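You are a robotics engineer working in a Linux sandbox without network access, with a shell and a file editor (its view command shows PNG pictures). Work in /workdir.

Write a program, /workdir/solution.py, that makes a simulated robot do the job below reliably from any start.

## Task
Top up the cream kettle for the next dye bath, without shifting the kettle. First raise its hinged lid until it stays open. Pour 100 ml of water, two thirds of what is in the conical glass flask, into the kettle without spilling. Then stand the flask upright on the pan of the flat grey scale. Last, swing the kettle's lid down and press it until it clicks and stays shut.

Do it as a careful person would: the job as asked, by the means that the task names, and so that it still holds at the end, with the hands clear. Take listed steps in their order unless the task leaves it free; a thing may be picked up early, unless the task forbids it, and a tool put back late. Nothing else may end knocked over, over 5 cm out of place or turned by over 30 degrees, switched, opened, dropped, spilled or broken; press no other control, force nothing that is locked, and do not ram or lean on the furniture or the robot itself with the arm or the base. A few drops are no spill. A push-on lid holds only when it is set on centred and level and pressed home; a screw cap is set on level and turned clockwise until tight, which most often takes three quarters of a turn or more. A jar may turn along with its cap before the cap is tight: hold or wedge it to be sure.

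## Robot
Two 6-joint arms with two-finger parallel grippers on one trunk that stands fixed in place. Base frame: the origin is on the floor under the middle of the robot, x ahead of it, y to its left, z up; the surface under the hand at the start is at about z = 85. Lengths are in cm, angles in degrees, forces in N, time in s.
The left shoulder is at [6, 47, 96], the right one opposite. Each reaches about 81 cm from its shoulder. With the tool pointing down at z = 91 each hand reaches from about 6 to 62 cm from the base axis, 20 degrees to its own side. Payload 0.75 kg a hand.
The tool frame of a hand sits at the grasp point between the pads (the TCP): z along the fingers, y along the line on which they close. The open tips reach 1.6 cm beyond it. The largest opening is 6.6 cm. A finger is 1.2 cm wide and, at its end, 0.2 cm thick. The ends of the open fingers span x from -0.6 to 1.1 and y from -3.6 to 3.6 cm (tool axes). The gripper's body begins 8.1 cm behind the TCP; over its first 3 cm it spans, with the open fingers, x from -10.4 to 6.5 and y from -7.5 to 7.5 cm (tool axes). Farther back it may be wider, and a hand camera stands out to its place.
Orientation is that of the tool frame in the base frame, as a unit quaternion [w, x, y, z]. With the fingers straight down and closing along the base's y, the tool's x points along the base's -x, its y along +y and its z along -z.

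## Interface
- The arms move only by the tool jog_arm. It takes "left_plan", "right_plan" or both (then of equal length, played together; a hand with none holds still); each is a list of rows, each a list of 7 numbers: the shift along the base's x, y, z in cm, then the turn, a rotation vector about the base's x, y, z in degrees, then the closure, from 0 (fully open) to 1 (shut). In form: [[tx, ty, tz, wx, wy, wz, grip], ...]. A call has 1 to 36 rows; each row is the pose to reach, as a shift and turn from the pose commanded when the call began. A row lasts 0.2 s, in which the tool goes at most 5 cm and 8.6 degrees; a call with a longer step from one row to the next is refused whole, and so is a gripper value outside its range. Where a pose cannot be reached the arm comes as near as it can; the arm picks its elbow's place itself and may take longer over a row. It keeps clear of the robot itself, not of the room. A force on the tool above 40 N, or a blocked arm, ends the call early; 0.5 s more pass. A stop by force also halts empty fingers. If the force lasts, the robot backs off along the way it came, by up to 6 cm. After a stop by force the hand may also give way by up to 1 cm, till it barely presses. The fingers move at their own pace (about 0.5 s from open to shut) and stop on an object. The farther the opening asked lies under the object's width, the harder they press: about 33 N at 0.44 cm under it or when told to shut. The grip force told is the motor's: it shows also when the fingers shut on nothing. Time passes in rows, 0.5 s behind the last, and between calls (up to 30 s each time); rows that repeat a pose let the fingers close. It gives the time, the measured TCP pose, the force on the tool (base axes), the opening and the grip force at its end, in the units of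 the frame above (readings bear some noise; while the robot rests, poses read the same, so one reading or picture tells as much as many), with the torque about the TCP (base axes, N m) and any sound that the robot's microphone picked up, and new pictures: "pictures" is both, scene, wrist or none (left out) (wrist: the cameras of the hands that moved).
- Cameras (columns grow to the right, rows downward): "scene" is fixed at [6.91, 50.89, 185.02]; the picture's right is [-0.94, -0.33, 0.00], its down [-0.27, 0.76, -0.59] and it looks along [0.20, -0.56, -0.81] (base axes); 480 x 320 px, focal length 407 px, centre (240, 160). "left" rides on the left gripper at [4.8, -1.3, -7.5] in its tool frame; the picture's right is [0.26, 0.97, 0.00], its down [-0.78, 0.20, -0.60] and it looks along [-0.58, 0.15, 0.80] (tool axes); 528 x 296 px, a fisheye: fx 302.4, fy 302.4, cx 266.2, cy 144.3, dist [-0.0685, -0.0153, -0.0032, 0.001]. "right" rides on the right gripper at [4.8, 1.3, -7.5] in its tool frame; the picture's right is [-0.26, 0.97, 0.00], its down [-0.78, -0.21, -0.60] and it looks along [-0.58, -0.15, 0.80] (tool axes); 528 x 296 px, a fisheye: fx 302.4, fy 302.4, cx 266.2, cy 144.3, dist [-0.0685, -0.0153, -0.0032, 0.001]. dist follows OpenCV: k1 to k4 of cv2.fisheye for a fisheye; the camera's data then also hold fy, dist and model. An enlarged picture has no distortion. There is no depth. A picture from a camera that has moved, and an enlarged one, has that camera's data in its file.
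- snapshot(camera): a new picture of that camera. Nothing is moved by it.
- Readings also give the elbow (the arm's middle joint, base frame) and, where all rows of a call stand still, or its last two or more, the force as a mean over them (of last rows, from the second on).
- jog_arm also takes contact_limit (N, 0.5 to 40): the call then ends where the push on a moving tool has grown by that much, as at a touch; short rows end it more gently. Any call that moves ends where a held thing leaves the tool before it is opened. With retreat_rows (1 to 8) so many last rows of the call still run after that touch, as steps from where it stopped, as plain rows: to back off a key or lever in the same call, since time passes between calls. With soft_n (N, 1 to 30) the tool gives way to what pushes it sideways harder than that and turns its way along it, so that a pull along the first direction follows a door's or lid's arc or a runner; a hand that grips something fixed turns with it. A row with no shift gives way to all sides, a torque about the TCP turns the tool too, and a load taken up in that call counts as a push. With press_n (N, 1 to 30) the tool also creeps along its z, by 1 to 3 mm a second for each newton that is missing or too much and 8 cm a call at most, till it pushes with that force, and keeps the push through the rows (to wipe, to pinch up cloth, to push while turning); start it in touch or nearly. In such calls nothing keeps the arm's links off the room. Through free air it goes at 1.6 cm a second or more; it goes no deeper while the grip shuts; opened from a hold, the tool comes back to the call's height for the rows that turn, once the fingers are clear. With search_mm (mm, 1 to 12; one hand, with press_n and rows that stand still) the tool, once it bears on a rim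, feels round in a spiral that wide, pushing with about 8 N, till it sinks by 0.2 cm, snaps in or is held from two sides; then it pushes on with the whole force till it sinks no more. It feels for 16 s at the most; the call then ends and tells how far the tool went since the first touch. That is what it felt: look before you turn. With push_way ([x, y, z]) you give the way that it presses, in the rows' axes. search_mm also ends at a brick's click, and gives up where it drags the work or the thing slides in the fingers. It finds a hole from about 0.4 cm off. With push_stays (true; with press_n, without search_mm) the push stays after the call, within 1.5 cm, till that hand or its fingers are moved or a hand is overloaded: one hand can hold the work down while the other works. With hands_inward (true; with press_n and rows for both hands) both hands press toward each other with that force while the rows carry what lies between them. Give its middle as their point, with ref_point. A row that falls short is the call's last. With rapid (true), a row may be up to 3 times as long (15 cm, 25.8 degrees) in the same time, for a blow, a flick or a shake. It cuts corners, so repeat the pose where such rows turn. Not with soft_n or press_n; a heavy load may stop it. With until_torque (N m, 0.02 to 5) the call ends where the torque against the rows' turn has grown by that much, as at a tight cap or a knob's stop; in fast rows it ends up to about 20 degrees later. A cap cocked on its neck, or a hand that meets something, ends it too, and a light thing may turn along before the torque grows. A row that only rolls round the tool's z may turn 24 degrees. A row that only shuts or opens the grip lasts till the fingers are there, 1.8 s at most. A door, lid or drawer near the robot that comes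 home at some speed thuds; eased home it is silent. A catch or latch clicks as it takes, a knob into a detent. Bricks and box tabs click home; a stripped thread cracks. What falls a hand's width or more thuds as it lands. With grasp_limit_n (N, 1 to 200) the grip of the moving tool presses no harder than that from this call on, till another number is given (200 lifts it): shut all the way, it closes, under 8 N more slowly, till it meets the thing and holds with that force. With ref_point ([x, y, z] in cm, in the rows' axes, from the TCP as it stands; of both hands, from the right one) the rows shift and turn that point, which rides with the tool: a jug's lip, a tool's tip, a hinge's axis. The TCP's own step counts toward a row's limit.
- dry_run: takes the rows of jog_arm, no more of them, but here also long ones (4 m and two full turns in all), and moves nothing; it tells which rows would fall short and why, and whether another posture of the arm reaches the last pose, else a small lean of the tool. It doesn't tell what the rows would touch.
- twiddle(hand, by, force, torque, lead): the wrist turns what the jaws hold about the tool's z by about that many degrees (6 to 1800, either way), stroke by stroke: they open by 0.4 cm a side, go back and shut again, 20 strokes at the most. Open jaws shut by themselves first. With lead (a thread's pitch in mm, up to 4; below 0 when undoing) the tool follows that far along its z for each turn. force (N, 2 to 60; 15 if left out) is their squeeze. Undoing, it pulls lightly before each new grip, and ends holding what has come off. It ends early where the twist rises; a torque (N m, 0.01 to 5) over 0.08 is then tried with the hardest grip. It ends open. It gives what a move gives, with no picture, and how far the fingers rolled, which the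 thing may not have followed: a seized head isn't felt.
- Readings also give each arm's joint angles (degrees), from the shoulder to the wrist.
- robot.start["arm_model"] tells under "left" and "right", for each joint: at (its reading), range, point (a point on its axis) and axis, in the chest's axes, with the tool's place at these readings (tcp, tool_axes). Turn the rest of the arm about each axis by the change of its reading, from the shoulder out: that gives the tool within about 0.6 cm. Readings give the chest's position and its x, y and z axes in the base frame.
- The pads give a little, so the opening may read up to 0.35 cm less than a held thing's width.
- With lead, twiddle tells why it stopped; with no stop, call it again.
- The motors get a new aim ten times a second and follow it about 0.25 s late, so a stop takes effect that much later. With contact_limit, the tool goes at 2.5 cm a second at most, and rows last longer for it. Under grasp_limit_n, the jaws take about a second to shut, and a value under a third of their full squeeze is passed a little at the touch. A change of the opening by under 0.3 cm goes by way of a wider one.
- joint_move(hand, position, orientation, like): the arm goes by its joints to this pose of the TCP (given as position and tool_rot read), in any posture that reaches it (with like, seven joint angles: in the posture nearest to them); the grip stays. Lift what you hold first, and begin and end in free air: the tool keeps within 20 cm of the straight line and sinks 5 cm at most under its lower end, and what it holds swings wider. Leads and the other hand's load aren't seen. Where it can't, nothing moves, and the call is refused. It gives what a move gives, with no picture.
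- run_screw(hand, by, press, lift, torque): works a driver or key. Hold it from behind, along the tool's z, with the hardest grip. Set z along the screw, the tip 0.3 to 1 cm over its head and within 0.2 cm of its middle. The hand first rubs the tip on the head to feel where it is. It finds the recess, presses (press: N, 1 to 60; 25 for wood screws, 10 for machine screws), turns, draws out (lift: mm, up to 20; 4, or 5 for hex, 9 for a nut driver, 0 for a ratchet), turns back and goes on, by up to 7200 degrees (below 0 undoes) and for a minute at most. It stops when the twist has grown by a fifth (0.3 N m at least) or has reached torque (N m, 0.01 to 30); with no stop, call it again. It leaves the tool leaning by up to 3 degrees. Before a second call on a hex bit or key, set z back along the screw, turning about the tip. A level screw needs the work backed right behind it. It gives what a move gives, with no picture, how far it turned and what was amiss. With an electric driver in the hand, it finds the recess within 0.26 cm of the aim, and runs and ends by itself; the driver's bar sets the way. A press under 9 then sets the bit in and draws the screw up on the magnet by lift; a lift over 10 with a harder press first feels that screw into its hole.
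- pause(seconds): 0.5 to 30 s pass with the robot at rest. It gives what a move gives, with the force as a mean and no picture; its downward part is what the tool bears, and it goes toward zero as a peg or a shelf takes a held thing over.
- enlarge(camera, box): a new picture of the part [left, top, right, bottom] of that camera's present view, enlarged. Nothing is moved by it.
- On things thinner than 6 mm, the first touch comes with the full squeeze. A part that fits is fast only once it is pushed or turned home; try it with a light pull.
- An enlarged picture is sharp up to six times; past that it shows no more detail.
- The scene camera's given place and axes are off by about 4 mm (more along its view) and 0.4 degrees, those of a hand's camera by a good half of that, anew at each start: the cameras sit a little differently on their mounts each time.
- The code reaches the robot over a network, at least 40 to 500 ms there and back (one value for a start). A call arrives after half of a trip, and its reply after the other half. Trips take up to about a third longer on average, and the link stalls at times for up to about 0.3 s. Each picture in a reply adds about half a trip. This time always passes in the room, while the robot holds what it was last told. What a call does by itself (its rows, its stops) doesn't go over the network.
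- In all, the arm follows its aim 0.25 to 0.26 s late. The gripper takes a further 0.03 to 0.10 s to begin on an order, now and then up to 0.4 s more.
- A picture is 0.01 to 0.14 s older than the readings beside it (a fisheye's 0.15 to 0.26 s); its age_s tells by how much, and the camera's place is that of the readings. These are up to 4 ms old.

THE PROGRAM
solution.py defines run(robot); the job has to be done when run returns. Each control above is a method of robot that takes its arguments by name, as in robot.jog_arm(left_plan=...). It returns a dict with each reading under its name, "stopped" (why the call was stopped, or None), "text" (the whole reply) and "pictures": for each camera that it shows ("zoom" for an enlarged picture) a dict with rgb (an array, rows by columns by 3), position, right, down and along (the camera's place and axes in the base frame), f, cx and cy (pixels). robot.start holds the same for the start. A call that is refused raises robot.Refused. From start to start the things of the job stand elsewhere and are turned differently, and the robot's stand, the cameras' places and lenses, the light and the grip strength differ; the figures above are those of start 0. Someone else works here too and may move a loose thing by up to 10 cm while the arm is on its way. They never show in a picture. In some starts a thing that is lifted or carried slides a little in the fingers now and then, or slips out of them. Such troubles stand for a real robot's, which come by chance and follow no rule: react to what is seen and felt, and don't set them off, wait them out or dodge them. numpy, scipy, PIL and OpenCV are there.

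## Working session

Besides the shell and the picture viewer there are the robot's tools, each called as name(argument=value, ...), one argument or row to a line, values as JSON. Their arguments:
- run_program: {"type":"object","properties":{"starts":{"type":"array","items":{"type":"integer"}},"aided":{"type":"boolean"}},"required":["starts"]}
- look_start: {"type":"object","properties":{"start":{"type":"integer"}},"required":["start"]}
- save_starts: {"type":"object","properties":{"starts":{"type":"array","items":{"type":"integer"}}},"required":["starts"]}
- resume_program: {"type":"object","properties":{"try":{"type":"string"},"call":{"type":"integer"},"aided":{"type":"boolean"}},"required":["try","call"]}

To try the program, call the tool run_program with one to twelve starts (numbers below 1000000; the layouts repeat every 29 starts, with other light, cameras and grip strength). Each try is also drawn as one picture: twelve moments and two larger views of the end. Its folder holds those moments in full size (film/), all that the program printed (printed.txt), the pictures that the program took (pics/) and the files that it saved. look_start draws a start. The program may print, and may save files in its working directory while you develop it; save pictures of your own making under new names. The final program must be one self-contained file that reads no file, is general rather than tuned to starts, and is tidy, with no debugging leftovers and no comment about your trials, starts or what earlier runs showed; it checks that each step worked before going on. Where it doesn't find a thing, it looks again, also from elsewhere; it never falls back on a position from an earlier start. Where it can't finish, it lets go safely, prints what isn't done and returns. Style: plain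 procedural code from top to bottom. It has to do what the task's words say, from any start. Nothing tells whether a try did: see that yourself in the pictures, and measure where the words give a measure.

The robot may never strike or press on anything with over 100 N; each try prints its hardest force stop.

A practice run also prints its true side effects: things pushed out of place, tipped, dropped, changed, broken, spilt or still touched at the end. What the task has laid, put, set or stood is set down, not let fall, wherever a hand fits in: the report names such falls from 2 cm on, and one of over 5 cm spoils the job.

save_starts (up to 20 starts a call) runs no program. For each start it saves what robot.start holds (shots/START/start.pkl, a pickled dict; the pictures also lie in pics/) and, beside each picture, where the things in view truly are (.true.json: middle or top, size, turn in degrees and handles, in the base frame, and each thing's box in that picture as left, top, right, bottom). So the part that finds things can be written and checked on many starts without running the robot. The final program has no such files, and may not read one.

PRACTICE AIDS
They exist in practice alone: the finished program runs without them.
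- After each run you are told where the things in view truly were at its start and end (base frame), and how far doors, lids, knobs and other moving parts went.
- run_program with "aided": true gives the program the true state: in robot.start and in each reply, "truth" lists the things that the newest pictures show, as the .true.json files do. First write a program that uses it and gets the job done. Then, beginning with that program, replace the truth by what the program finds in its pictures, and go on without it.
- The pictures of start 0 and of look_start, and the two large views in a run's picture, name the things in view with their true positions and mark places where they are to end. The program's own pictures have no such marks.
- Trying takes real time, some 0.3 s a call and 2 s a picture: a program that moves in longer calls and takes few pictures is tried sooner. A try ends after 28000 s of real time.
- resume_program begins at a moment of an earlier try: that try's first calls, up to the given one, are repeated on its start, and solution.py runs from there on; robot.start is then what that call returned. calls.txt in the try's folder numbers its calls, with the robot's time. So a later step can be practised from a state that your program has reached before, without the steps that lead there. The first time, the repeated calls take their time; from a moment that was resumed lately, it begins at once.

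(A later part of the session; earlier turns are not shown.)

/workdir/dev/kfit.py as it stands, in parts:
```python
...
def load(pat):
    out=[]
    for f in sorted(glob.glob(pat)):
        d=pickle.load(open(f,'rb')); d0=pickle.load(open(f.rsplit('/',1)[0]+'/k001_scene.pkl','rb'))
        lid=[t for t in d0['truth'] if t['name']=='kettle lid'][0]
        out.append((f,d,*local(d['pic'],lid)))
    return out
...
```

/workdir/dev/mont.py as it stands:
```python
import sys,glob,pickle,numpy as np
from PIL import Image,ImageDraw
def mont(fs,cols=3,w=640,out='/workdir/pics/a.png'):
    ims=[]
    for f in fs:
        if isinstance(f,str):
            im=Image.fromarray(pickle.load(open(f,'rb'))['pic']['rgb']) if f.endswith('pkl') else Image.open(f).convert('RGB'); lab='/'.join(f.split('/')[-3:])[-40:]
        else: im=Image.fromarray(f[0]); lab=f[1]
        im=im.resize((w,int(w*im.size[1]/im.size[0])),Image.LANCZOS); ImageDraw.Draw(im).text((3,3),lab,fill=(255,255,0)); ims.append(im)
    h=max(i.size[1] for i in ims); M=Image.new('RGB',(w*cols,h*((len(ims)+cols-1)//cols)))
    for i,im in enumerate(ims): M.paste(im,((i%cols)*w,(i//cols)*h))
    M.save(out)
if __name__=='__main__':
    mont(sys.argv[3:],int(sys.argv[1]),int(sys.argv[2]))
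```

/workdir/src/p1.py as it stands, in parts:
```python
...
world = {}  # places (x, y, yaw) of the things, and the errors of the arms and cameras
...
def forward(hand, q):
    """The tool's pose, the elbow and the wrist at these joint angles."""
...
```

```bash
cd /workdir; cat src/p5.py src/p6.py 
```

```text
# --------------------------------------------------------------------------------- the flask

def neck_hold(slope):
    """The tool's pose in the flask's frame: on the neck, sloping down, with the camera on top."""
    turn = axes(heading(0, -slope), heading(-90))
    return pose(NECK * UP - turn @ [.25, 0, -.3], turn)


def raised(flask, by):
    return pose(by * UP) @ flask


def on_pan(azimuth):
    return pose(apply(standing(world['scale']), PAN), [0, 0, azimuth])


def pouring(style, tilt):
    """The flask's pose as it tips to one side, its lip coming in over the kettle's mouth."""
    lip, azimuth, side, away = style
    early = max(0, 1 - tilt / 70) * np.array(away)
    return (pose(apply(standing(world['kettle']), lip), [0, 0, azimuth])
            @ pose((early + [0, .8, 0]) * [1, side, 1], [side * tilt, 0, 0]) @ pose([0, side * 1.8, -14.5]))


def room(path, hold):
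    """The least gap along a path with the flask in the hand."""
    gap = 2.5
    for q in path or []:
        gap = min(gap, clearance('right', q, 3.4, hold=hold))
        if gap < 1.2:
            break
    return gap if path and gap >= 1.2 else 0


def carry_path(q, goal, hold):
    """Joint angles that take the upright flask to a pose, swinging round the shoulder, or None."""
    start = forward('right', q)[0]
    for rise in (0, 6, 12):
        for end in inverse('right', goal @ hold):
            if end[4] * q[4] < 0 or not comfortable(end):
                continue
            twist = rotvec(goal @ hold @ inv(start))
            tools = []
            for s in np.linspace(0, 1, int(abs(end - q).max() / 3.5) + 4)[1:]:
                wrist = forward('right', q + (end - q) * s)[2] + rise * np.sin(np.pi * s) * UP
                tools.append(pose(wrist, rot(twist * s) @ start[:3, :3]) @ pose([0, 0, HAND]))
            path = trace('right', q, tools, strict=comfortable(q))
            if room(path, hold):
                return path
    return None


def pour_styles(hold, turns, spots):
    """The ways to hold the tipped flask with its lip over these spots: their cost, the style and a posture."""
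    found = []
    radial = bearing(world['kettle'] - SHOULDER['right'])
    for turn, side, spot in itertools.product(turns, (1, -1), spots):
        for height in (24, 25, 26.5, 28, 30, 32, 34, 36):
            style = np.array([spot[0] - .5, spot[1], height]), radial + turn, side
            tools = [pouring((*style, 0), tilt) @ hold for tilt in (97, 84, 70)]
            paths = list(filter(None, [trace('right', q, tools) for q in inverse('right', tools[0])]))
            gap = paths and room(paths[0], hold)
            for path in paths if gap else []:
                strain = (max(30 - abs(path[1][4]), 0) + stretch(path)) / 15 + abs(turn) / 100
                found.append((.35 * (height - 24) + .4 * norm(spot) + 2.5 - gap + strain, style, path[-1]))
            if gap > 2 if paths else True:
                break
    return sorted(found, key=lambda plan: plan[0])[:60]


def best_styles(hold):
    """Yields the styles of pouring, best first. The lip leaves the middle of the kettle's mouth only at need."""
    near = pour_styles(hold, range(-100, 101, 8), [(0, 0), (-1.5, 0), (1.5, 0), (0, 1.5), (0, -1.5)])
    yield from itertools.takewhile(lambda plan: plan[2][2] > STRETCHED - 10, near)
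    wide = pour_styles(hold, range(-60, 61, 4), [2.6 * heading(a)[:2] for a in range(0, 360, 30)])
    yield from sorted(near + wide, key=lambda plan: plan[0])


def set_down_path(q, hold):
    """The way from this posture to above the pan, and the flask's pose on the pan, or None."""
    azimuth = bearing((forward('right', q)[0] @ inv(hold))[:, 0]) - q[0]
    azimuth += bearing(world['scale'] - SHOULDER['right'])
    for turn in sorted(range(-60, 61, 10), key=abs):
        goal = on_pan(azimuth + turn)
        path = carry_path(q, raised(goal, 5), hold)
        down = path and trace('right', path[-1], [goal @ hold, drawn_back(goal @ hold)])
        if down and room(down[:1], hold) and clearance('right', down[1], at='flask') > 1:
            return path, goal
    return None


def approach(postures, hold, style, tipped):
    """How one of these postures leads to a style: the added cost, the whole style, that posture and the way."""
    starts = []
    for away in ((0, 12, 3), (-8, 10, 1), (-15, 4, 1), (-4, 7, 8), (0, 0, 13), (-16, 0, 5)):
        path = trace('right', tipped, [pouring((*style, away), tilt) @ hold for tilt in range(60, -1, -10)])
        if room(path, hold):
            starts.append((away, path))
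    for away, path in sorted(starts, key=lambda start: stretch(start[1])):
        for q in [q for q in postures if (q * path[-1])[3:5].min() > 0][:3]:
            way = carry_path(q, pouring((*style, away), 0), hold)
            if way and abs(way[-1] - path[-1]).max() < 1 and set_down_path(way[-1], hold):
                return stretch(path + way) / 15, (*style, away), q, way
    return None


def pour_plan(postures, hold):
    """The best pouring from one of these postures: its cost, the style, that posture and the way, or None."""
    plans = []
    for cost, style, tipped in best_styles(hold):
        found = any(q[4] * tipped[4] > 0 for q in postures) and approach(postures, hold, style, tipped)
        if found:
            plans.append((cost + found[0], *found[1:]))
        if any(plan[0] < cost + 1 for plan in plans):
            break
    return min(plans, key=lambda plan: plan[0], default=None)


def grasps(hold):
    """The ways to take the flask with this hold, easiest first: the posture after the lift, and the one before."""
    found = []
    for azimuth in range(-180, 180, 6):
        flask = resting('flask', [*world['flask'][:2], azimuth])
        tools = [drawn_back(flask @ hold), flask @ hold, raised(flask, LIFT) @ hold]
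        for path in filter(None, [trace('right', q, tools) for q in inverse('right', tools[0])]):
            if min(clearance('right', q, at='flask') for q in path) > 1.2:
                strain = max(6 - min(self_gap('right', q) for q in path), 0) + abs(path[0][4]) / 30
                found.append((strain + max(path[0][2] - 140, 0) / 5, tuple(path[-1]), path[0]))
    return {lifted: q for _, lifted, q in sorted(found)}


def flask_plan():
    """How to take the flask so that it can be tipped and set down, even if it slides a little in the fingers.

    Gives the cost of the pouring, the hold and the posture before it, or None.
    """
    plans = []
    for slope in (20, 11, 32):
        hold = neck_hold(slope)
        before = grasps(hold)
        postures = [np.array(q) for q in before]
        while plan := postures and pour_plan(postures, hold):
            cost, _, lifted, _ = plan
            slid = [pour_plan([lifted], pose([by, 0, by]) @ hold) for by in (-.5, .5)]
            likely = np.mean([cost] + [other[0] if other else 20 for other in slid])
            plans.append((likely, hold, before[tuple(lifted)]))
            if likely < 2.6:
                return plans[-1]
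            postures = [q for q in postures if q[4] * lifted[4] < 0 and likely > cost + 1]
    return min(plans, key=lambda plan: plan[0], default=None)


def flask_pose():
    return tool_pose('right') @ inv(now['hold'])


def flask_tilt():
    return np.degrees(np.arccos(flask_pose()[2, 2]))


def in_fingers():
    """The opening reads less as the neck slides in toward the palm, so only nearly shut fingers are empty."""
    return 1 < now['right_gripper_width'] < 5


def carry(path):
    need(path, 'there is no way on for the flask')
    arrived = drive('right', path)
    need(in_fingers(), 'the flask left the fingers')
    need(arrived, 'the arm with the flask was stopped')


def near_side(pic, seen, profile):
    """The brightness and colour along a profile of the flask, on the side that faces the camera."""
    near = np.array([heading(bearing(inv(seen)[:3, 3]) + a) for a in range(-35, 36)])
    wall = near * profile[:, :1, None] + profile[:, 1:, None] * UP
    return np.median(sample(pic['layers'], project(pic, apply(seen, wall))), axis=1)


def darkness(shade, width):
    """How much darker each place of a profile is than both its sides."""
    padded = np.pad(shade[:, 0], width, 'edge')
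    return np.minimum(padded[:-2 * width], padded[2 * width:]) - shade[:, 0]


def check_hold():
    """Sees how far the flask has slid in the fingers, going by the dark band of its lip."""
    pic = photograph('right')
    seen, slides, fits = inv(camera_pose(pic, world)) @ flask_pose(), np.arange(-2.7, 1.7, .05), []
    for x, y in itertools.product((0, -.35, .35, -.7, .7), (0, -.2, .2)):
        shade = near_side(pic, seen @ pose([x, y, 0]), FLASK_BRIM + slides[:, None] * [0, 1])
        guess = seen @ pose([x, y, slides[darkness(shade, 5).argmax()]])
        found = fit(pic, guess, held_edges, NECK, [.2, .2, .2, 1, 1, .01], (5, 3, 2.5))
        fits.append((found['quality'], difference(seen, found['seen'], NECK) * [1, 0, 1, 0, 1, 0]))
    # The lip's inner edges also fit a flask that is farther off, so such a fit has to be clearly better.
    quality, step = max(fits, key=lambda f: f[0] * (1 - .2 * max(f[1][0], 0) - .05 * abs(f[1][0])))
    if quality > GOOD['flask']:
        now['hold'] = inv(nudge(step, NECK)) @ now['hold']


def grasp_neck(hold):
    """Goes in to the flask's neck by sight, grasps it and lifts. Tells whether the flask came along."""
    azimuth = bearing(tool_pose('right')[:, 2])
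    for back in (3., 0.):
        if has_moved('flask', 'right') is not False:
            return False
        flask = resting('flask', [*world['flask'][:2], azimuth])
        if not move('right', drawn_back(flask @ hold, back)):
            return False
    settle('right', flask @ hold, .2)
    grip('right', 0, grasp_limit_n=200)
    if not 2.7 < now['right_gripper_width'] < 4.2:
        return False
    now.update({'hold': hold, 'flask home': flask})
    for height, step in ((1.5, .5), (LIFT, 2.)):
        if in_fingers():
            move('right', raised(flask, height) @ hold, step)
    return in_fingers()


def take_flask():
    """Takes the flask by the neck and lifts it."""
    if not calibrated('right'):
        calibrate('right', 'flask', 3)
    if not any(view['camera'] == 'right' and view['place'].startswith('scale') for view in views):
        calibrate('right', 'scale', 2)
    for _ in range(6):
        plan = flask_plan()
        need(plan, 'there is no way to take the flask and tip it over the kettle')
        now['pour cost'], hold, q = plan
        grip('right', OPENING)
        if travel('right', q, 3.):
            if grasp_neck(hold):
                forget('flask')
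                return
            now['hold'] = None
            grip('right', OPENING)
            move('right', forward('right', q)[0])
        if has_moved('flask', 'right') is None:
            park('right')
            find('flask')
    need(False, 'the flask could not be taken')


def tip(style, last, step):
    first = flask_tilt()
    tilts = np.linspace(first, last, int(abs(last - first) / step) + 2)[1:]
    carry(trace('right', joints('right'), [pouring(style, tilt) @ now['hold'] for tilt in tilts], strict=False))


def pour(tilt):
    """Tips the flask over the kettle as far as this, and rights it. Gives the tilt that it reached."""
    for _ in range(5):
        check_hold()
        has_moved('kettle')
        plan = pour_plan([joints('right')], now['hold'])
        if not plan or plan[0] > now['pour cost'] + 3:  # this hold no longer suits
            put_flask_back()
            take_flask()
            continue
        _, style, _, path = plan
        now['style'] = style
        carry(path)
        if has_moved('kettle'):
            continue
        check_hold()
        tip(style, 62, 4)
        if not has_moved('kettle'):
            break
        tip(style, 0, 4)
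    else:
        need(False, 'the flask could not be brought over the kettle')
    need(not now['clicked'], 'the lid has fallen shut')
    check_hold()
    tip(style, 72, 2)
    tip(style, tilt - 1.5, .7)
    for _ in range(3):
        if tilt - flask_tilt() > .2:
            roll = np.array([0, 0, 0, 0, 0, style[2] * (tilt - flask_tilt())])
            carry([joints('right') + roll * share for share in (.3, .7, 1)])
    call('pause', seconds=3.)
    reached = flask_tilt()
    tip(style, 65, 4)
    tip(style, 0, 4)
    return reached


def over_pan():
    """Takes the flask to above the pan. Gives the pose in which it is to stand there."""
    for _ in range(4):
        check_hold()
        has_moved('scale')
        way = set_down_path(joints('right'), now['hold'])
        need(way, 'there is no way to the scale')
        carry(way[0])
        if not has_moved('scale'):
            return way[1]
    need(False, 'the scale keeps moving')


def fit_flask(pic, flask, ml):
    """Fits the upright flask, with so much water, near this pose."""
    def shape(eye):
        return level_edges(eye, ml)

    seen = slide(pic, [inv(camera_pose(pic, world)) @ flask], shape, 30)
    return fit(pic, seen, shape, MIDDLE['flask'], [.5, .5, .5, 1.5, 1.5, .01])


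def fit_ring(pic, place, shape):
    """Fits a level ring near this place. Gives its middle, taken to be at that height, and the fit's quality."""
    camera = camera_pose(pic, world)
    found = fit(pic, slide(pic, [inv(camera) @ pose(place)], shape, 40), shape, 0, [.5] * 3 + [.01] * 3)
    sight = camera[:3, :3] @ found['seen'][:3, 3]
    return camera[:3, 3] + sight * (place[2] - camera[2, 3]) / sight[2], found['quality']


def likeliest_axis(flask, seen, toward):
    """The held flask's axis, and how badly the axis seen suits it.

    A picture tells the lean toward its camera poorly, but the flask can swing only one way in the fingers.
    """
    ways = np.array([np.cross(UP, toward) / .4, toward / 1.5, flask[:3, 0] / 4, flask[:3, 1] / .6])[:, :2]
    lean, miss, *_ = np.linalg.lstsq(ways, ways @ (seen - flask[:3, 2])[:2] * [1, 1, 0, 0], rcond=None)
    return unit(flask[:3, 2] + [*lean, 0]), np.degrees(np.sqrt(miss[0]))


def gauge():
    """The ml in the held flask and how much farther it leans in the fingers than is reckoned, or None.

    The level shows as a band between the water's surface and the foot, the lean as the line from the
    middle of that surface to the lip.
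    """
    flask, amounts = flask_pose(), np.arange(10, 200.)
    pic = photograph('scene', apply(flask, 7 * UP), 9.5)
    camera = camera_pose(pic, world)
    toward = heading(bearing(camera[:3, 3] - flask[:3, 3]))
    lip, clear = fit_ring(prepare('scene', pic), apply(flask, LIP * UP), lip_edges)
    ml = max((50, 75, 110, 150), key=lambda ml: fit_flask(pic, flask, ml)['quality'])
    for _ in range(3):
        radius, level = water_profile(ml)[1]
        middle, quality = fit_ring(pic, apply(flask, level * UP), lambda eye: curve(rings([(radius, 0)]), .15, True))
        axis, miss = likeliest_axis(flask, unit(lip - middle), toward)
        rise, depths = radius * axis @ toward, np.arange(-.8, level + 1.2, .02)
        seen = inv(camera) @ pose(middle, np.degrees(np.cross(UP, axis)))
        shade = near_side(pic, seen, np.c_[radius + .275 * (depths - rise), rise - depths])
        warmer = (np.roll(shade, -5, 0) - np.roll(shade, 5, 0)) @ [1, 1, 0]  # the band is lighter or less blue
        top = depths[(warmer * (abs(depths) < .3)).argmax()]
        foot = depths[(darkness(shade, 9) * (depths > top + .4) * (depths < level + 1)).argmax()]
        ml = np.interp(foot - top - rise + FLASK_FOOT, [water_profile(a)[1, 1] for a in amounts], amounts)
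    return (ml, np.degrees(axis @ flask[:3, 0])) if min(clear, quality) > GOOD['flask'] and miss < 3 else None


def in_sight(flask, q, arc):
    """Whether the kettle and the arms let the scene camera see the held flask's lip and so wide an arc of its foot."""
    eye, foot = camera_pose(now['scene picture'], world)[:3, 3], flask[:3, 3]
    points = [foot + 4.2 * heading(bearing(eye - foot) + a) + z * UP for a in range(-arc, arc + 1, 20) for z in (0, 2)]
    rays = np.linspace(points + [foot + UP, foot + 16 * UP], eye, 100).reshape(-1, 3)
    balls = np.vstack([arm_balls('right', q, 3.4), arm_balls('left', joints('left'), OPENING)])
    return (kettle_gap(apply(inv(standing(world['kettle'])), rays), now['lid']).min() > 0
            and (norm(rays[:, None] - balls[:, :3], axis=2) > balls[:, 3]).all())


def show_flask(goal):
    """Yields ways to places over the plain pan where the scene camera sees the held flask, each with its pose."""
    shifts = (0, 0, 5), (0, -4, 5), (0, -2, 11), (5, -3, 6), (-5, -3, 6), (-10, -3, 6), (-15, 0, 8)
    for arc, shift in itertools.product((100, 40), shifts):
        for turn in sorted(range(-80, 81, 4), key=abs):
            flask = pose(shift) @ goal @ pose(turn=turn * UP)
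            seen = any(in_sight(flask, q, arc) for q in inverse('right', flask @ now['hold']))
            path = seen and carry_path(joints('right'), flask, now['hold'])
            if path and path[-1][3] * joints('right')[3] > 0:
                yield path, flask
                break


def steady_gauge():
    """Gauges the resting flask till three readings agree. Gives their ml and lean, or None."""
    readings = []
    for seconds in (2., .7, .6, .7, .6):
        call('pause', seconds=seconds)
        readings += filter(None, [gauge()])
        if len(readings) >= 3:
            ml, lean = np.median(readings, axis=0)
            if sum(abs(other - ml) < 3 for other, _ in readings) >= 3:
                return ml, lean
    return None


def water_left(most):
    """Holds the flask upright in the scene camera's view and gauges its water. Gives the ml, or None."""
    for path, flask in itertools.islice(show_flask(over_pan()), 4):
        carry(path)
        for allowed in (1.5, 2.5, 5):
            settle('right', flask @ now['hold'], .2)
            ml, lean = steady_gauge() or (0, 0)
            if not 20 < ml < most + 5 * abs(lean):
                break
            now['hold'] = about(LIP * UP, [0, -lean, 0]) @ now['hold']
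            if abs(lean) < allowed:
                return ml
    return None


def stand_flask(goal):
    """Lowers the flask till it bears on what is under this pose, lets go and draws back."""
    check_hold()
    move('right', raised(goal, 1.2) @ now['hold'])
    settle('right', raised(goal, 1.2) @ now['hold'], .2)
    for depth in (.5, .9, 1.3, 1.7):
        move('right', raised(goal, -depth) @ now['hold'], step=.3, free=False)
        if flask_pose()[2, 3] > goal[2, 3] - depth + .25:
            break
    grip('right', OPENING)
    now['hold'] = None
    move('right', drawn_back(tool_pose('right')))
    world['flask'] = np.r_[goal[:2, 3], 0]


def put_flask_back():
    carry(carry_path(joints('right'), raised(now['flask home'], LIFT), now['hold']))
    stand_flask(now['flask home'])


def pour_and_measure():
    """Tips the flask a little short, sees how much is left, and tips farther for the rest."""
    wanted, most = FULL_ML - POUR_ML, FULL_ML
    for _ in range(4):
        reached = pour(now['tilt'])
        now['ml'] = min(now['ml'], wanted + 4)
        left = water_left(most + 3)
        if left is None:
            print('The water in the flask cannot be seen: the amount goes by the tilt alone.')
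            return
        now.update(ml=left, tilt=reached + min((left - wanted) / ML_PER_DEGREE, 3))
        most = left
        if left < wanted + 5:
            return
    need(left < wanted + 10, f'only {FULL_ML - left:.0f} ml have run out')


def with_flask(step):
    """Does a step with the flask in the hand. A flask that slips out is looked for and taken anew."""
    for _ in range(3):
        if now['hold'] is None:
            take_flask()
        try:
            return step()
        except RuntimeError:
            if now['hold'] is None or in_fingers():
                raise
        print('The flask has slipped out of the fingers.')
        world['flask'], now['hold'] = np.r_[flask_pose()[:2, 3], 0], None
        grip('right', OPENING)
        park('right')
        if has_moved('flask') is None:
            find('flask')
    need(False, 'the flask keeps slipping out')


def top_up():
    with_flask(pour_and_measure)


def weigh():
    """Stands the flask on the pan and sees that it stays there."""
    for _ in range(3):
        stand_flask(with_flask(over_pan))
        seen = has_moved('flask', 'right') is not None
        park('right')
        has_moved('scale')
        if has_moved('flask') is None and not seen:
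            find('flask')
        if norm(world['flask'][:2] - on_pan(0)[:2, 3]) < 4:
            return
    need(False, 'the flask does not stand on the pan')
```

```bash
cd /workdir; cat src/p7.py; cat dev/b.sh; cat dev/x8.py; cat dev/hook.py 2>/dev/null | head -80; cd dev; python3 disp.py 042
```

```text
# ----------------------------------------------------------------------------------- the job

def begin(robot):
    for store in (now, world, views):
        store.clear()
    now.update(robot.start, robot=robot, lid=0., ml=FULL_ML, tilt=FIRST_TILT, hold=None, clicked=False)
    world.update(scene=np.zeros(6), left=np.zeros(12), right=np.zeros(12))
    for hand in SIDE:
        now.update({hand + ' grip': 0., hand + ' aim': read_joints(hand), hand + ' lead': np.zeros((3, 6))})
        now[hand + ' picture'] = prepare(hand, robot.start['pictures'][hand])


def find_things():
    for thing in ('kettle', 'flask', 'scale'):
        find(thing)


def let_go_safely():
    """Stands a held flask back on the bench, lets go of the lid and takes the hands clear."""
    for hand in SIDE:
        try:
            if hand == 'right' and now['hold'] is not None and in_fingers():
                if flask_tilt() > 15:
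                    tip(now['style'], 0, 4)
                put_flask_back()
            elif now[hand + ' grip'] > .5:
                grip(hand, KNOB_OPENING)
                move(hand, drawn_back(tool_pose(hand)))
            park(hand)
        except (RuntimeError, now['robot'].Refused) as trouble:
            print(f'The {hand} hand is not clear: {trouble}.')


def run(robot):
    begin(robot)
    steps = [('finding the things', find_things), ('raising the lid', open_lid), ('pouring 100 ml', top_up),
             ('standing the flask on the scale', weigh), ('shutting the lid', shut_lid)]
    for k, (_, step) in enumerate(steps):
        try:
            step()
        except (RuntimeError, robot.Refused) as trouble:
            print(f'Stopped: {trouble}. Not done: ' + ', '.join(name for name, _ in steps[k:]) + '.')
            return let_go_safely()
    poured = FULL_ML - now['ml']
    print('Done:' if poured < POUR_ML + 10 else 'Too much has run out:',
          f'about {poured:.0f} ml poured, the flask on the scale, the lid shut.')
#!/bin/bash
cd /workdir; cat src/p[0-9].py dev/hook.py "$@" > solution.py; python3 -c "import ast;ast.parse(open('solution.py').read())"
def _show(r): return np.round(np.hstack(r),2).tolist() if isinstance(r,tuple) else np.round(r,2).tolist() if isinstance(r,(float,np.ndarray)) else r
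def _wrap(name,after=None,show=False):
    f=globals()[name]
    def g(*a,**k):
        L('>>',name); del _qs[:]; r=f(*a,**k); L('<<',name,str(_show(r))[:60] if show else '',str(_qs) if show and _qs else '',TR())
        if after: after(r)
        return r
    globals()[name]=g
for _f in ('take_knob','swing','let_go_of_knob','over_pan'): _wrap(_f)
for _f in ('pinch_knob','see_knob','lid_in_scene','water_left','gauge','pour','has_moved','grasp_neck'): _wrap(_f,show=True)
_wrap('check_hold',lambda r:L('HOLD',difference(inv(neck_hold(np.degrees(np.arcsin(-now['hold'][2,2])))),inv(now['hold']),NECK),'slope',float(np.degrees(np.arcsin(-now['hold'][2,2]))),'pose',apply(flask_pose(),7.25*UP),float(flask_tilt())),True)
for _f in ('open_lid','take_flask','top_up','weigh','shut_lid'): _wrap(_f,lambda r,n=_f:save(n))


# ======== DEV HOOK
import pickle as _pk, time as _tm
_log=open('log.txt','w'); _n=[0]
def L(*a):
    print(f"[{now.get('t',0):.1f}]",*[np.round(x,2).tolist() if isinstance(x,(np.ndarray,float,list)) else x for x in a],file=_log,flush=True)
def truth_places(things):
    T={t['name']:t for t in things}; o={}
    if 'kettle lid' in T:
        c=np.array(T['kettle lid']['centre']); o['lid']=T['kettle lid']['now']
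    if 'kettle' in T: k=T['kettle']; o['kettle']=np.r_[(np.array(k['centre'])-2.8*heading(k['yaw']))[:2],k['yaw']]
    if 'conical flask' in T: o['flask']=np.r_[T['conical flask']['centre'],T['conical flask']['tilt']]
    if 'yarn scale pan' in T: o['scale']=np.r_[np.array(T['yarn scale pan']['top'][:2])-[1.8,0],0]
    return o
def TR(): return {k:np.round(v,1).tolist() for k,v in truth_places(now.get('truth',[])).items()}
_call=call
def call(name,**a):
    _q0=read_joints(a.get('hand','left'))
    try: r=_call(name,**a)
    except Exception as e: L('REFUSED',name,str(e)[:300]); raise
    extra=[l for l in r['text'].split('\n') if l and not l.startswith(('left_','right_','chest','t:','truth','left joints','right joints'))]
    if name not in('snapshot','enlarge'):
        h=a.get('hand') or ('left' if 'left_plan' in a else 'right')
        L(' call',_n[0]+1,name,h,len(a.get(h+'_plan',[])),'q',read_joints(h).round().astype(int),'F',now[h+'_contact_force'],'w',now[h+'_gripper_width'],now[h+'_grip_force'],r['stopped'] or '',' | '.join(extra)[:300])
    _n[0]+=1
    if name=='joint_move' and not r['stopped']:
        j=a['like']; s=SIDE[h]; print(h,*_q0.round(2),s*j[0],j[1]+11.3,j[3]-11.2,s*j[4],j[5],s*j[6],*read_joints(h).round(2),file=_lag,flush=True)
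    return r
_lag=open('lag.txt','w')
_drive=drive
def drive(hand,path,*a,**k):
    q0=read_joints(hand); r=_drive(hand,path,*a,**k)
    L('  drive miss',difference(forward(hand,path[-1])[0],tool_pose(hand),0),'dq',read_joints(hand)-q0,'lag',now[hand+' aim']-read_joints(hand)); return r
_fit=fit; _k=[0]; _qs=[]
def fit(pic,seen,shape,middle,slack,*a,**k):
    r=_fit(pic,seen,shape,middle,slack,*a,**k)
    if middle in (NECK,KNOB[2]): _qs.append(round(float(r['quality']),2)); return r
    _k[0]+=1
    im=cv2.resize(pic['rgb'],None,fx=2,fy=2,interpolation=cv2.INTER_CUBIC)
    for u,v in in_picture(pic,r['seen'],shape(inv(r['seen'])[:3,3]))[1]*2: cv2.circle(im,(int(u),int(v)),1,(255,0,0),-1)
    cv2.imwrite(f'f{_k[0]:03d}_{pic["camera"]}.jpg',im[...,::-1]); L(' fit',_k[0],pic['camera'],middle,'q',float(r['quality'])); return r
_photograph=photograph
def photograph(camera,*a):
    pic=_photograph(camera,*a)
    _pk.dump(dict(pic={k:v for k,v in pic.items() if k not in('layers','maps')},world=dict(world),now={k:v for k,v in now.items() if k not in('robot','pictures') and 'picture' not in k}),open(f'k{_n[0]:03d}_{camera}.pkl','wb')); return pic
_remember=remember
def remember(pic,thing,found):
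    _remember(pic,thing,found); L(' remember',thing,world[thing],pic['camera'],world[pic['camera']],'misfit',[float(round(norm(misfit(v,world)),1)) for v in views],TR().get(thing,''))
def rebegin(robot):
    now.clear(); world.clear(); views.clear()
    now.update(robot.start, robot=robot, lid=0., ml=FULL_ML, hold=None, clicked=False)
    world.update(scene=np.zeros(6), left=np.zeros(12), right=np.zeros(12))
def restore(robot,f):
    w,v,n=_pk.load(open('/workdir/runs/'+f,'rb')); world.update(w); views.extend(dict({'floor':TABLE},**x) for x in v); now.update(n); now.update(robot=robot)
def save(tag):
    _pk.dump((dict(world),list(views),{k:v for k,v in now.items() if k not in('robot','pictures','truth')}),open(f'state_{tag}.pkl','wb')); L('SAVED',tag,'after call',_n[0])
```

View /workdir/pics/a.png

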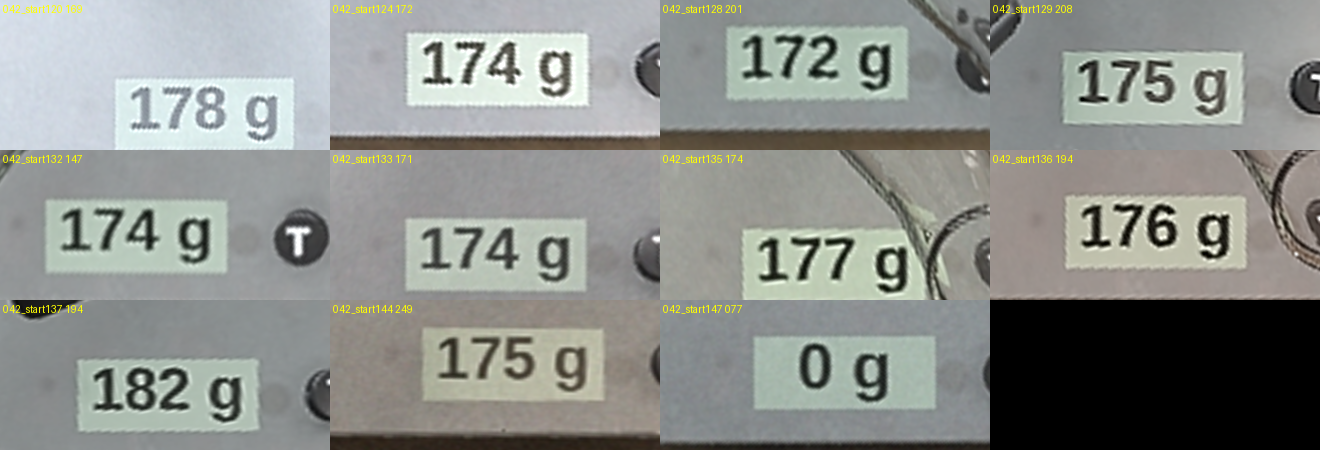

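```bash
cd /workdir/runs/042_start147; ls | head -100; cut -c1-260 log.txt | awk -F'[][]' '$2>84' | head -90
```

```text
calls.txt
f001_scene.jpg
f002_scene.jpg
f003_scene.jpg
f004_scene.jpg
f005_scene.jpg
f006_scene.jpg
f007_scene.jpg
f008_right.jpg
f009_scene.jpg
f010_right.jpg
f011_scene.jpg
f012_right.jpg
f013_scene.jpg
f014_right.jpg
f015_right.jpg
f016_scene.jpg
f017_scene.jpg
f018_right.jpg
f019_scene.jpg
f020_right.jpg
f021_right.jpg
f022_right.jpg
f023_scene.jpg
f024_scene.jpg
f025_scene.jpg
f026_scene.jpg
f027_scene.jpg
f028_scene.jpg
f029_scene.jpg
f030_scene.jpg
f031_scene.jpg
f032_scene.jpg
f033_scene.jpg
f034_scene.jpg
f035_scene.jpg
f036_scene.jpg
f037_scene.jpg
f038_right.jpg
f039_right.jpg
f040_right.jpg
f041_right.jpg
f042_right.jpg
f043_scene.jpg
f044_scene.jpg
f045_scene.jpg
f046_scene.jpg
f047_left.jpg
film
film.png
k001_scene.pkl
k002_scene.pkl
k003_scene.pkl
k004_scene.pkl
k005_scene.pkl
k006_scene.pkl
k007_scene.pkl
k008_scene.pkl
k009_scene.pkl
k013_scene.pkl
k014_right.pkl
k018_scene.pkl
k019_right.pkl
k023_scene.pkl
k024_right.pkl
k028_scene.pkl
k029_right.pkl
k036_right.pkl
k037_right.pkl
k039_right.pkl
k041_right.pkl
k045_right.pkl
k048_right.pkl
k052_right.pkl
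k056_scene.pkl
k061_scene.pkl
k062_right.pkl
k066_scene.pkl
k067_right.pkl
k074_right.pkl
k076_right.pkl
k081_right.pkl
k082_scene.pkl
k089_scene.pkl
k090_scene.pkl
k091_scene.pkl
k092_scene.pkl
k093_scene.pkl
k094_scene.pkl
k095_scene.pkl
k096_scene.pkl
k097_scene.pkl
k098_scene.pkl
k099_scene.pkl
k100_scene.pkl
k102_scene.pkl
k103_scene.pkl
k104_scene.pkl
k105_scene.pkl
k106_scene.pkl
[84.4]  call 73 joint_move right 0 q [74, 7, 139, -90, 78, -36] F [3.4, 12.1, -7.6] w 6.59 0.1  
[84.4] >> grasp_neck
[84.4] >> has_moved
[84.4]  fit 21 right 6.0 q 0.56
[84.4]  remember flask [37.12, -31.93, -2.41] right [-0.33, 0.24, 0.2, 0.07, -0.15, -0.03, -0.97, 0.09, -0.71, 2.23, 0.57, -0.11] misfit [5.3, 3.6, 5.5, 2.5, 2.2, 2.4, 2.4, 2.8, 5.3, 2.9, 2.3, 3.9] [36.8, -32.0, 92.2, 0.0]
[84.4] << has_moved False  {'lid': 82.0, 'kettle': [47.4, 14.3, -65.0], 'flask': [36.8, -32.0, 92.2, 0.0], 'scale': [49.0, -15.0, 0.0]}
[85.8]  call 75 jog_arm right 2 q [66, 10, 137, -96, 73, -35] F [-6.3, -8.8, 4.2] w 6.59 0.1  
[85.8]   drive miss [-0.12, -0.06, 0.03, -0.32, -0.3, 0.04] dq [-7.8, 3.2, -1.9, -6.7, -4.4, 1.6] lag [-0.27, -0.09, -0.49, -0.81, -0.33, 0.4]
[85.8] >> has_moved
[85.8]  fit 22 right 6.0 q 0.54
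[85.8]  remember flask [37.16, -31.95, -3.63] right [-0.36, 0.24, 0.19, 0.08, -0.09, -0.03, -1.02, 0.03, -0.6, 2.23, 0.53, -0.22] misfit [5.8, 3.6, 5.2, 2.5, 2.4, 3.1, 2.3, 3.3, 5.5, 3.0, 2.1, 3.0, 2.2] [36.8, -32.0, 92.2, 0.0]
[85.8] << has_moved False  {'lid': 82.0, 'kettle': [47.4, 14.3, -65.0], 'flask': [36.8, -32.0, 92.2, 0.0], 'scale': [49.0, -15.0, 0.0]}
[87.1]  call 77 jog_arm right 2 q [58, 12, 136, -104, 69, -33] F [-7.1, -8.0, 4.9] w 6.59 0.0  
[87.1]   drive miss [0.01, -0.01, -0.06, 0.28, 0.02, -0.14] dq [-7.3, 2.1, -1.0, -7.4, -3.9, 1.9] lag [-0.32, 0.06, -0.69, -0.59, -0.23, 0.44]
[88.7]  call 78 jog_arm right 3 q [58, 12, 136, -104, 69, -33] F [-5.9, -3.9, 3.3] w 3.15 32.5  
[89.9]  call 79 jog_arm right 3 q [59, 9, 135, -101, 68, -37] F [0.5, -0.3, -14.6] w 3.13 33.4  
[89.9]   drive miss [-0.5, 0.04, -0.04, -0.1, -1.0, -0.4] dq [0.5, -2.9, -0.6, 2.7, -0.9, -4.5] lag [0.09, -1.85, -0.83, -0.39, 0.36, 0.01]
[91.1]  call 80 jog_arm right 3 q [58, -1, 131, -96, 67, -52] F [-1.6, 2.8, -14.2] w 3.13 33.1  
[91.1]   drive miss [-0.01, 0.15, 0.07, -0.43, -0.02, 0.12] dq [-0.3, -10.2, -4.3, 5.1, -0.9, -14.8] lag [-0.11, -1.76, -0.86, -0.58, 0.15, -0.04]
[91.1] << grasp_neck True  {'lid': 82.0, 'kettle': [47.4, 14.3, -65.0], 'flask': [36.9, -32.2, 99.3, 1.0], 'scale': [49.0, -15.0, 0.0]}
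[91.1] << take_flask   {'lid': 82.0, 'kettle': [47.4, 14.3, -65.0], 'flask': [36.9, -32.2, 99.3, 1.0], 'scale': [49.0, -15.0, 0.0]}
[91.1] SAVED take_flask after call 80
[91.1] >> pour
[91.1] >> check_hold
[91.1] << check_hold None [0.58, 0.41, 0.44, 0.66, 0.6, 0.5, 0.51, 0.32, 0.53, 0.7, 0.45, 0.4, 0.45, 0.31, 0.49] {'lid': 82.0, 'kettle': [47.4, 14.3, -65.0], 'flask': [36.9, -32.2, 99.3, 0.0], 'scale': [49.0, -15.0, 0.0]}
[91.1] HOLD [-0.42, 0.0, 0.27, 0.0, 0.0, 0.0] slope 11.19 pose [36.8, -32.02, 99.5] 0.17
[91.1] >> has_moved
[91.1]  fit 23 scene 14.0 q 0.64
[91.1] << has_moved False  {'lid': 82.0, 'kettle': [47.4, 14.3, -65.0], 'flask': [36.9, -32.2, 99.3, 0.0], 'scale': [49.0, -15.0, 0.0]}
[95.0]  call 83 jog_arm right 18 q [67, 13, 107, -98, 56, -63] F [5.9, 12.5, -2.5] w 0.0 25.8 stopped in row 10 (right hand): the held thing left the tool; the commanded pose is now the measured one heard: click | stopped in row 10 (right hand): the held thing
[95.0]   drive miss [-5.27, 21.98, -5.76, -27.68, -0.39, 4.77] dq [8.7, 14.0, -23.5, -1.8, -10.8, -10.7] lag [0.0, 0.0, 0.0, 0.0, 0.0, 0.0]
[96.6]  call 84 jog_arm right 3 q [67, 13, 107, -98, 56, -62] F [4.7, 13.8, -1.1] w 6.59 0.1  
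[97.6]  call 85 joint_move right 0 q [68, 11, 98, -99, 54, -56] F [0.3, 2.0, -7.6] w 6.59 0.0  
[99.1]  call 86 joint_move right 0 q [41, 0, 85, -59, 66, -31] F [1.6, 2.1, -8.6] w 6.59 0.1  
[100.6]  call 87 joint_move right 0 q [15, -12, 73, -22, 77, -6] F [2.4, 0.9, -8.1] w 6.59 0.1  
[101.8]  call 88 joint_move right 0 q [1, -15, 76, -3, 85, 0] F [10.1, 2.4, 10.8] w 6.59 0.1  
[101.8] >> has_moved
[101.8]  fit 24 scene 6.0 q 0.16
[101.8]  fit 25 scene 6.0 q 0.2
[101.8]  fit 26 scene 6.0 q 0.16
[101.8]  fit 27 scene 6.0 q 0.19
[101.8]  fit 28 scene 6.0 q 0.21
[101.8]  fit 29 scene 6.0 q 0.16
[101.8] << has_moved None  {'lid': 82.0, 'kettle': [47.4, 14.3, -65.0], 'flask': [29.1, -29.2, 87.4, 104.0], 'scale': [49.0, -15.0, 0.0]}
[101.8]  fit 30 scene 6.0 q 0.22
[101.8]  fit 31 scene 6.0 q 0.21
[101.8]  fit 32 scene 6.0 q 0.26
[101.8]  fit 33 scene 6.0 q 0.2
[105.0]  call 101 joint_move right 0 q [-24, -15, 76, -2, 84, 0] F [3.5, -0.5, -1.9] w 6.59 0.1  
[105.0]  fit 34 scene 6.0 q 0.26
[105.0]  fit 35 scene 6.0 q 0.21
[105.0]  fit 36 scene 6.0 q 0.27
[105.0]  fit 37 scene 6.0 q 0.19
[107.4]  call 107 joint_move right 0 q [1, -15, 65, -2, 85, 0] F [-7.3, -1.3, -15.9] w 6.59 0.0  
[108.8]  call 109 joint_move right 0 q [26, -15, 66, -2, 85, 0] F [8.8, 2.1, 14.7] w 6.59 0.1  
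[108.8]  fit 38 right 6.0 q 0.34
[110.3]  call 111 joint_move right 0 q [51, -15, 66, -2, 85, 0] F [7.6, 6.4, 14.9] w 6.59 0.0  
[110.3]  fit 39 right 6.0 q 0.34
[110.3]  fit 40 right 6.0 q 0.34
[110.3]  fit 41 right 6.0 q 0.36
[110.3]  fit 42 right 6.0 q 0.37
[111.8]  call 113 joint_move right 0 q [26, -15, 71, -2, 84, 0] F [6.4, 4.3, 12.1] w 6.59 0.1  
[113.1]  call 114 joint_move right 0 q [1, -15, 76, -3, 84, 0] F [6.9, 1.6, 11.9] w 6.59 0.1  
[114.4]  call 115 joint_move left 0 q [25, -15, 75, 0, 85, 0] F [0.7, -1.2, -8.0] w 6.59 0.0  
[114.4]  fit 43 scene 6.0 q 0.2
[114.4]  fit 44 scene 6.0 q 0.3
[114.4]  fit 45 scene 6.0 q 0.29
[114.4]  fit 46 scene 6.0 q 0.22
[116.5]  call 121 joint_move left 0 q [0, -15, 65, -1, 85, 0] F [-0.9, 2.2, -8.6] w 6.59 0.2  
[117.9]  call 123 joint_move left 0 q [-25, -15, 65, 1, 85, 0] F [-3.9, 3.4, -9.6] w 6.59 0.1  
[117.9]  fit 47 left 6.0 q 0.43
[117.9]  remember flask [69.85, -58.01, 0.92] left [0.0, -0.0, 0.0, -0.01, -0.0, 0.01, -0.0, 0.07, 0.23, 1.1, -0.28, 1.0] misfit [5.8, 3.6, 5.2, 2.5, 2.4, 3.1, 2.3, 3.3, 5.5, 3.0, 2.1, 3.0, 2.2, 0.8] [29.1, -29.2, 87.4, 104.0]
[117.9] >> take_flask
[119.7]  call 125 joint_move left 0 q [0, -15, 74, -1, 86, -1] F [9.2, -2.0, 11.6] w 6.59 0.2  
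[120.5]  call 126 joint_move right 0 q [1, -15, 76, -2, 85, 0] F [-8.6, 0.8, -14.2] w 6.59 0.1  
```

```bash
cd /workdir; python3 dev/mont.py 2 900 runs/042_start147/f047_left.jpg runs/042_start147/f042_right.jpg runs/042_start147/f044_scene.jpg runs/042_start147/f038_right.jpg; cd dev; python3 - <<'E'
import sys,pickle,numpy as np
exec(open('../src/p1.py').read()); exec(open('../src/p2.py').read())
d=pickle.load(open('../runs/042_start147/k082_scene.pkl','rb'))
world.update(d['world']); h=d['now']['hold']
q=np.array([67,13,107,-98,56,-63.])+world['right'][6:]
print((forward('right',q)[0]@inv(h)).round(2))
E
```

```text
[[ 9.900e-01 -1.400e-01  0.000e+00  3.815e+01]
 [ 1.400e-01  9.900e-01  2.000e-02 -1.439e+01]
 [-0.000e+00 -2.000e-02  1.000e+00  9.549e+01]
 [ 0.000e+00  0.000e+00  0.000e+00  1.000e+00]]
```

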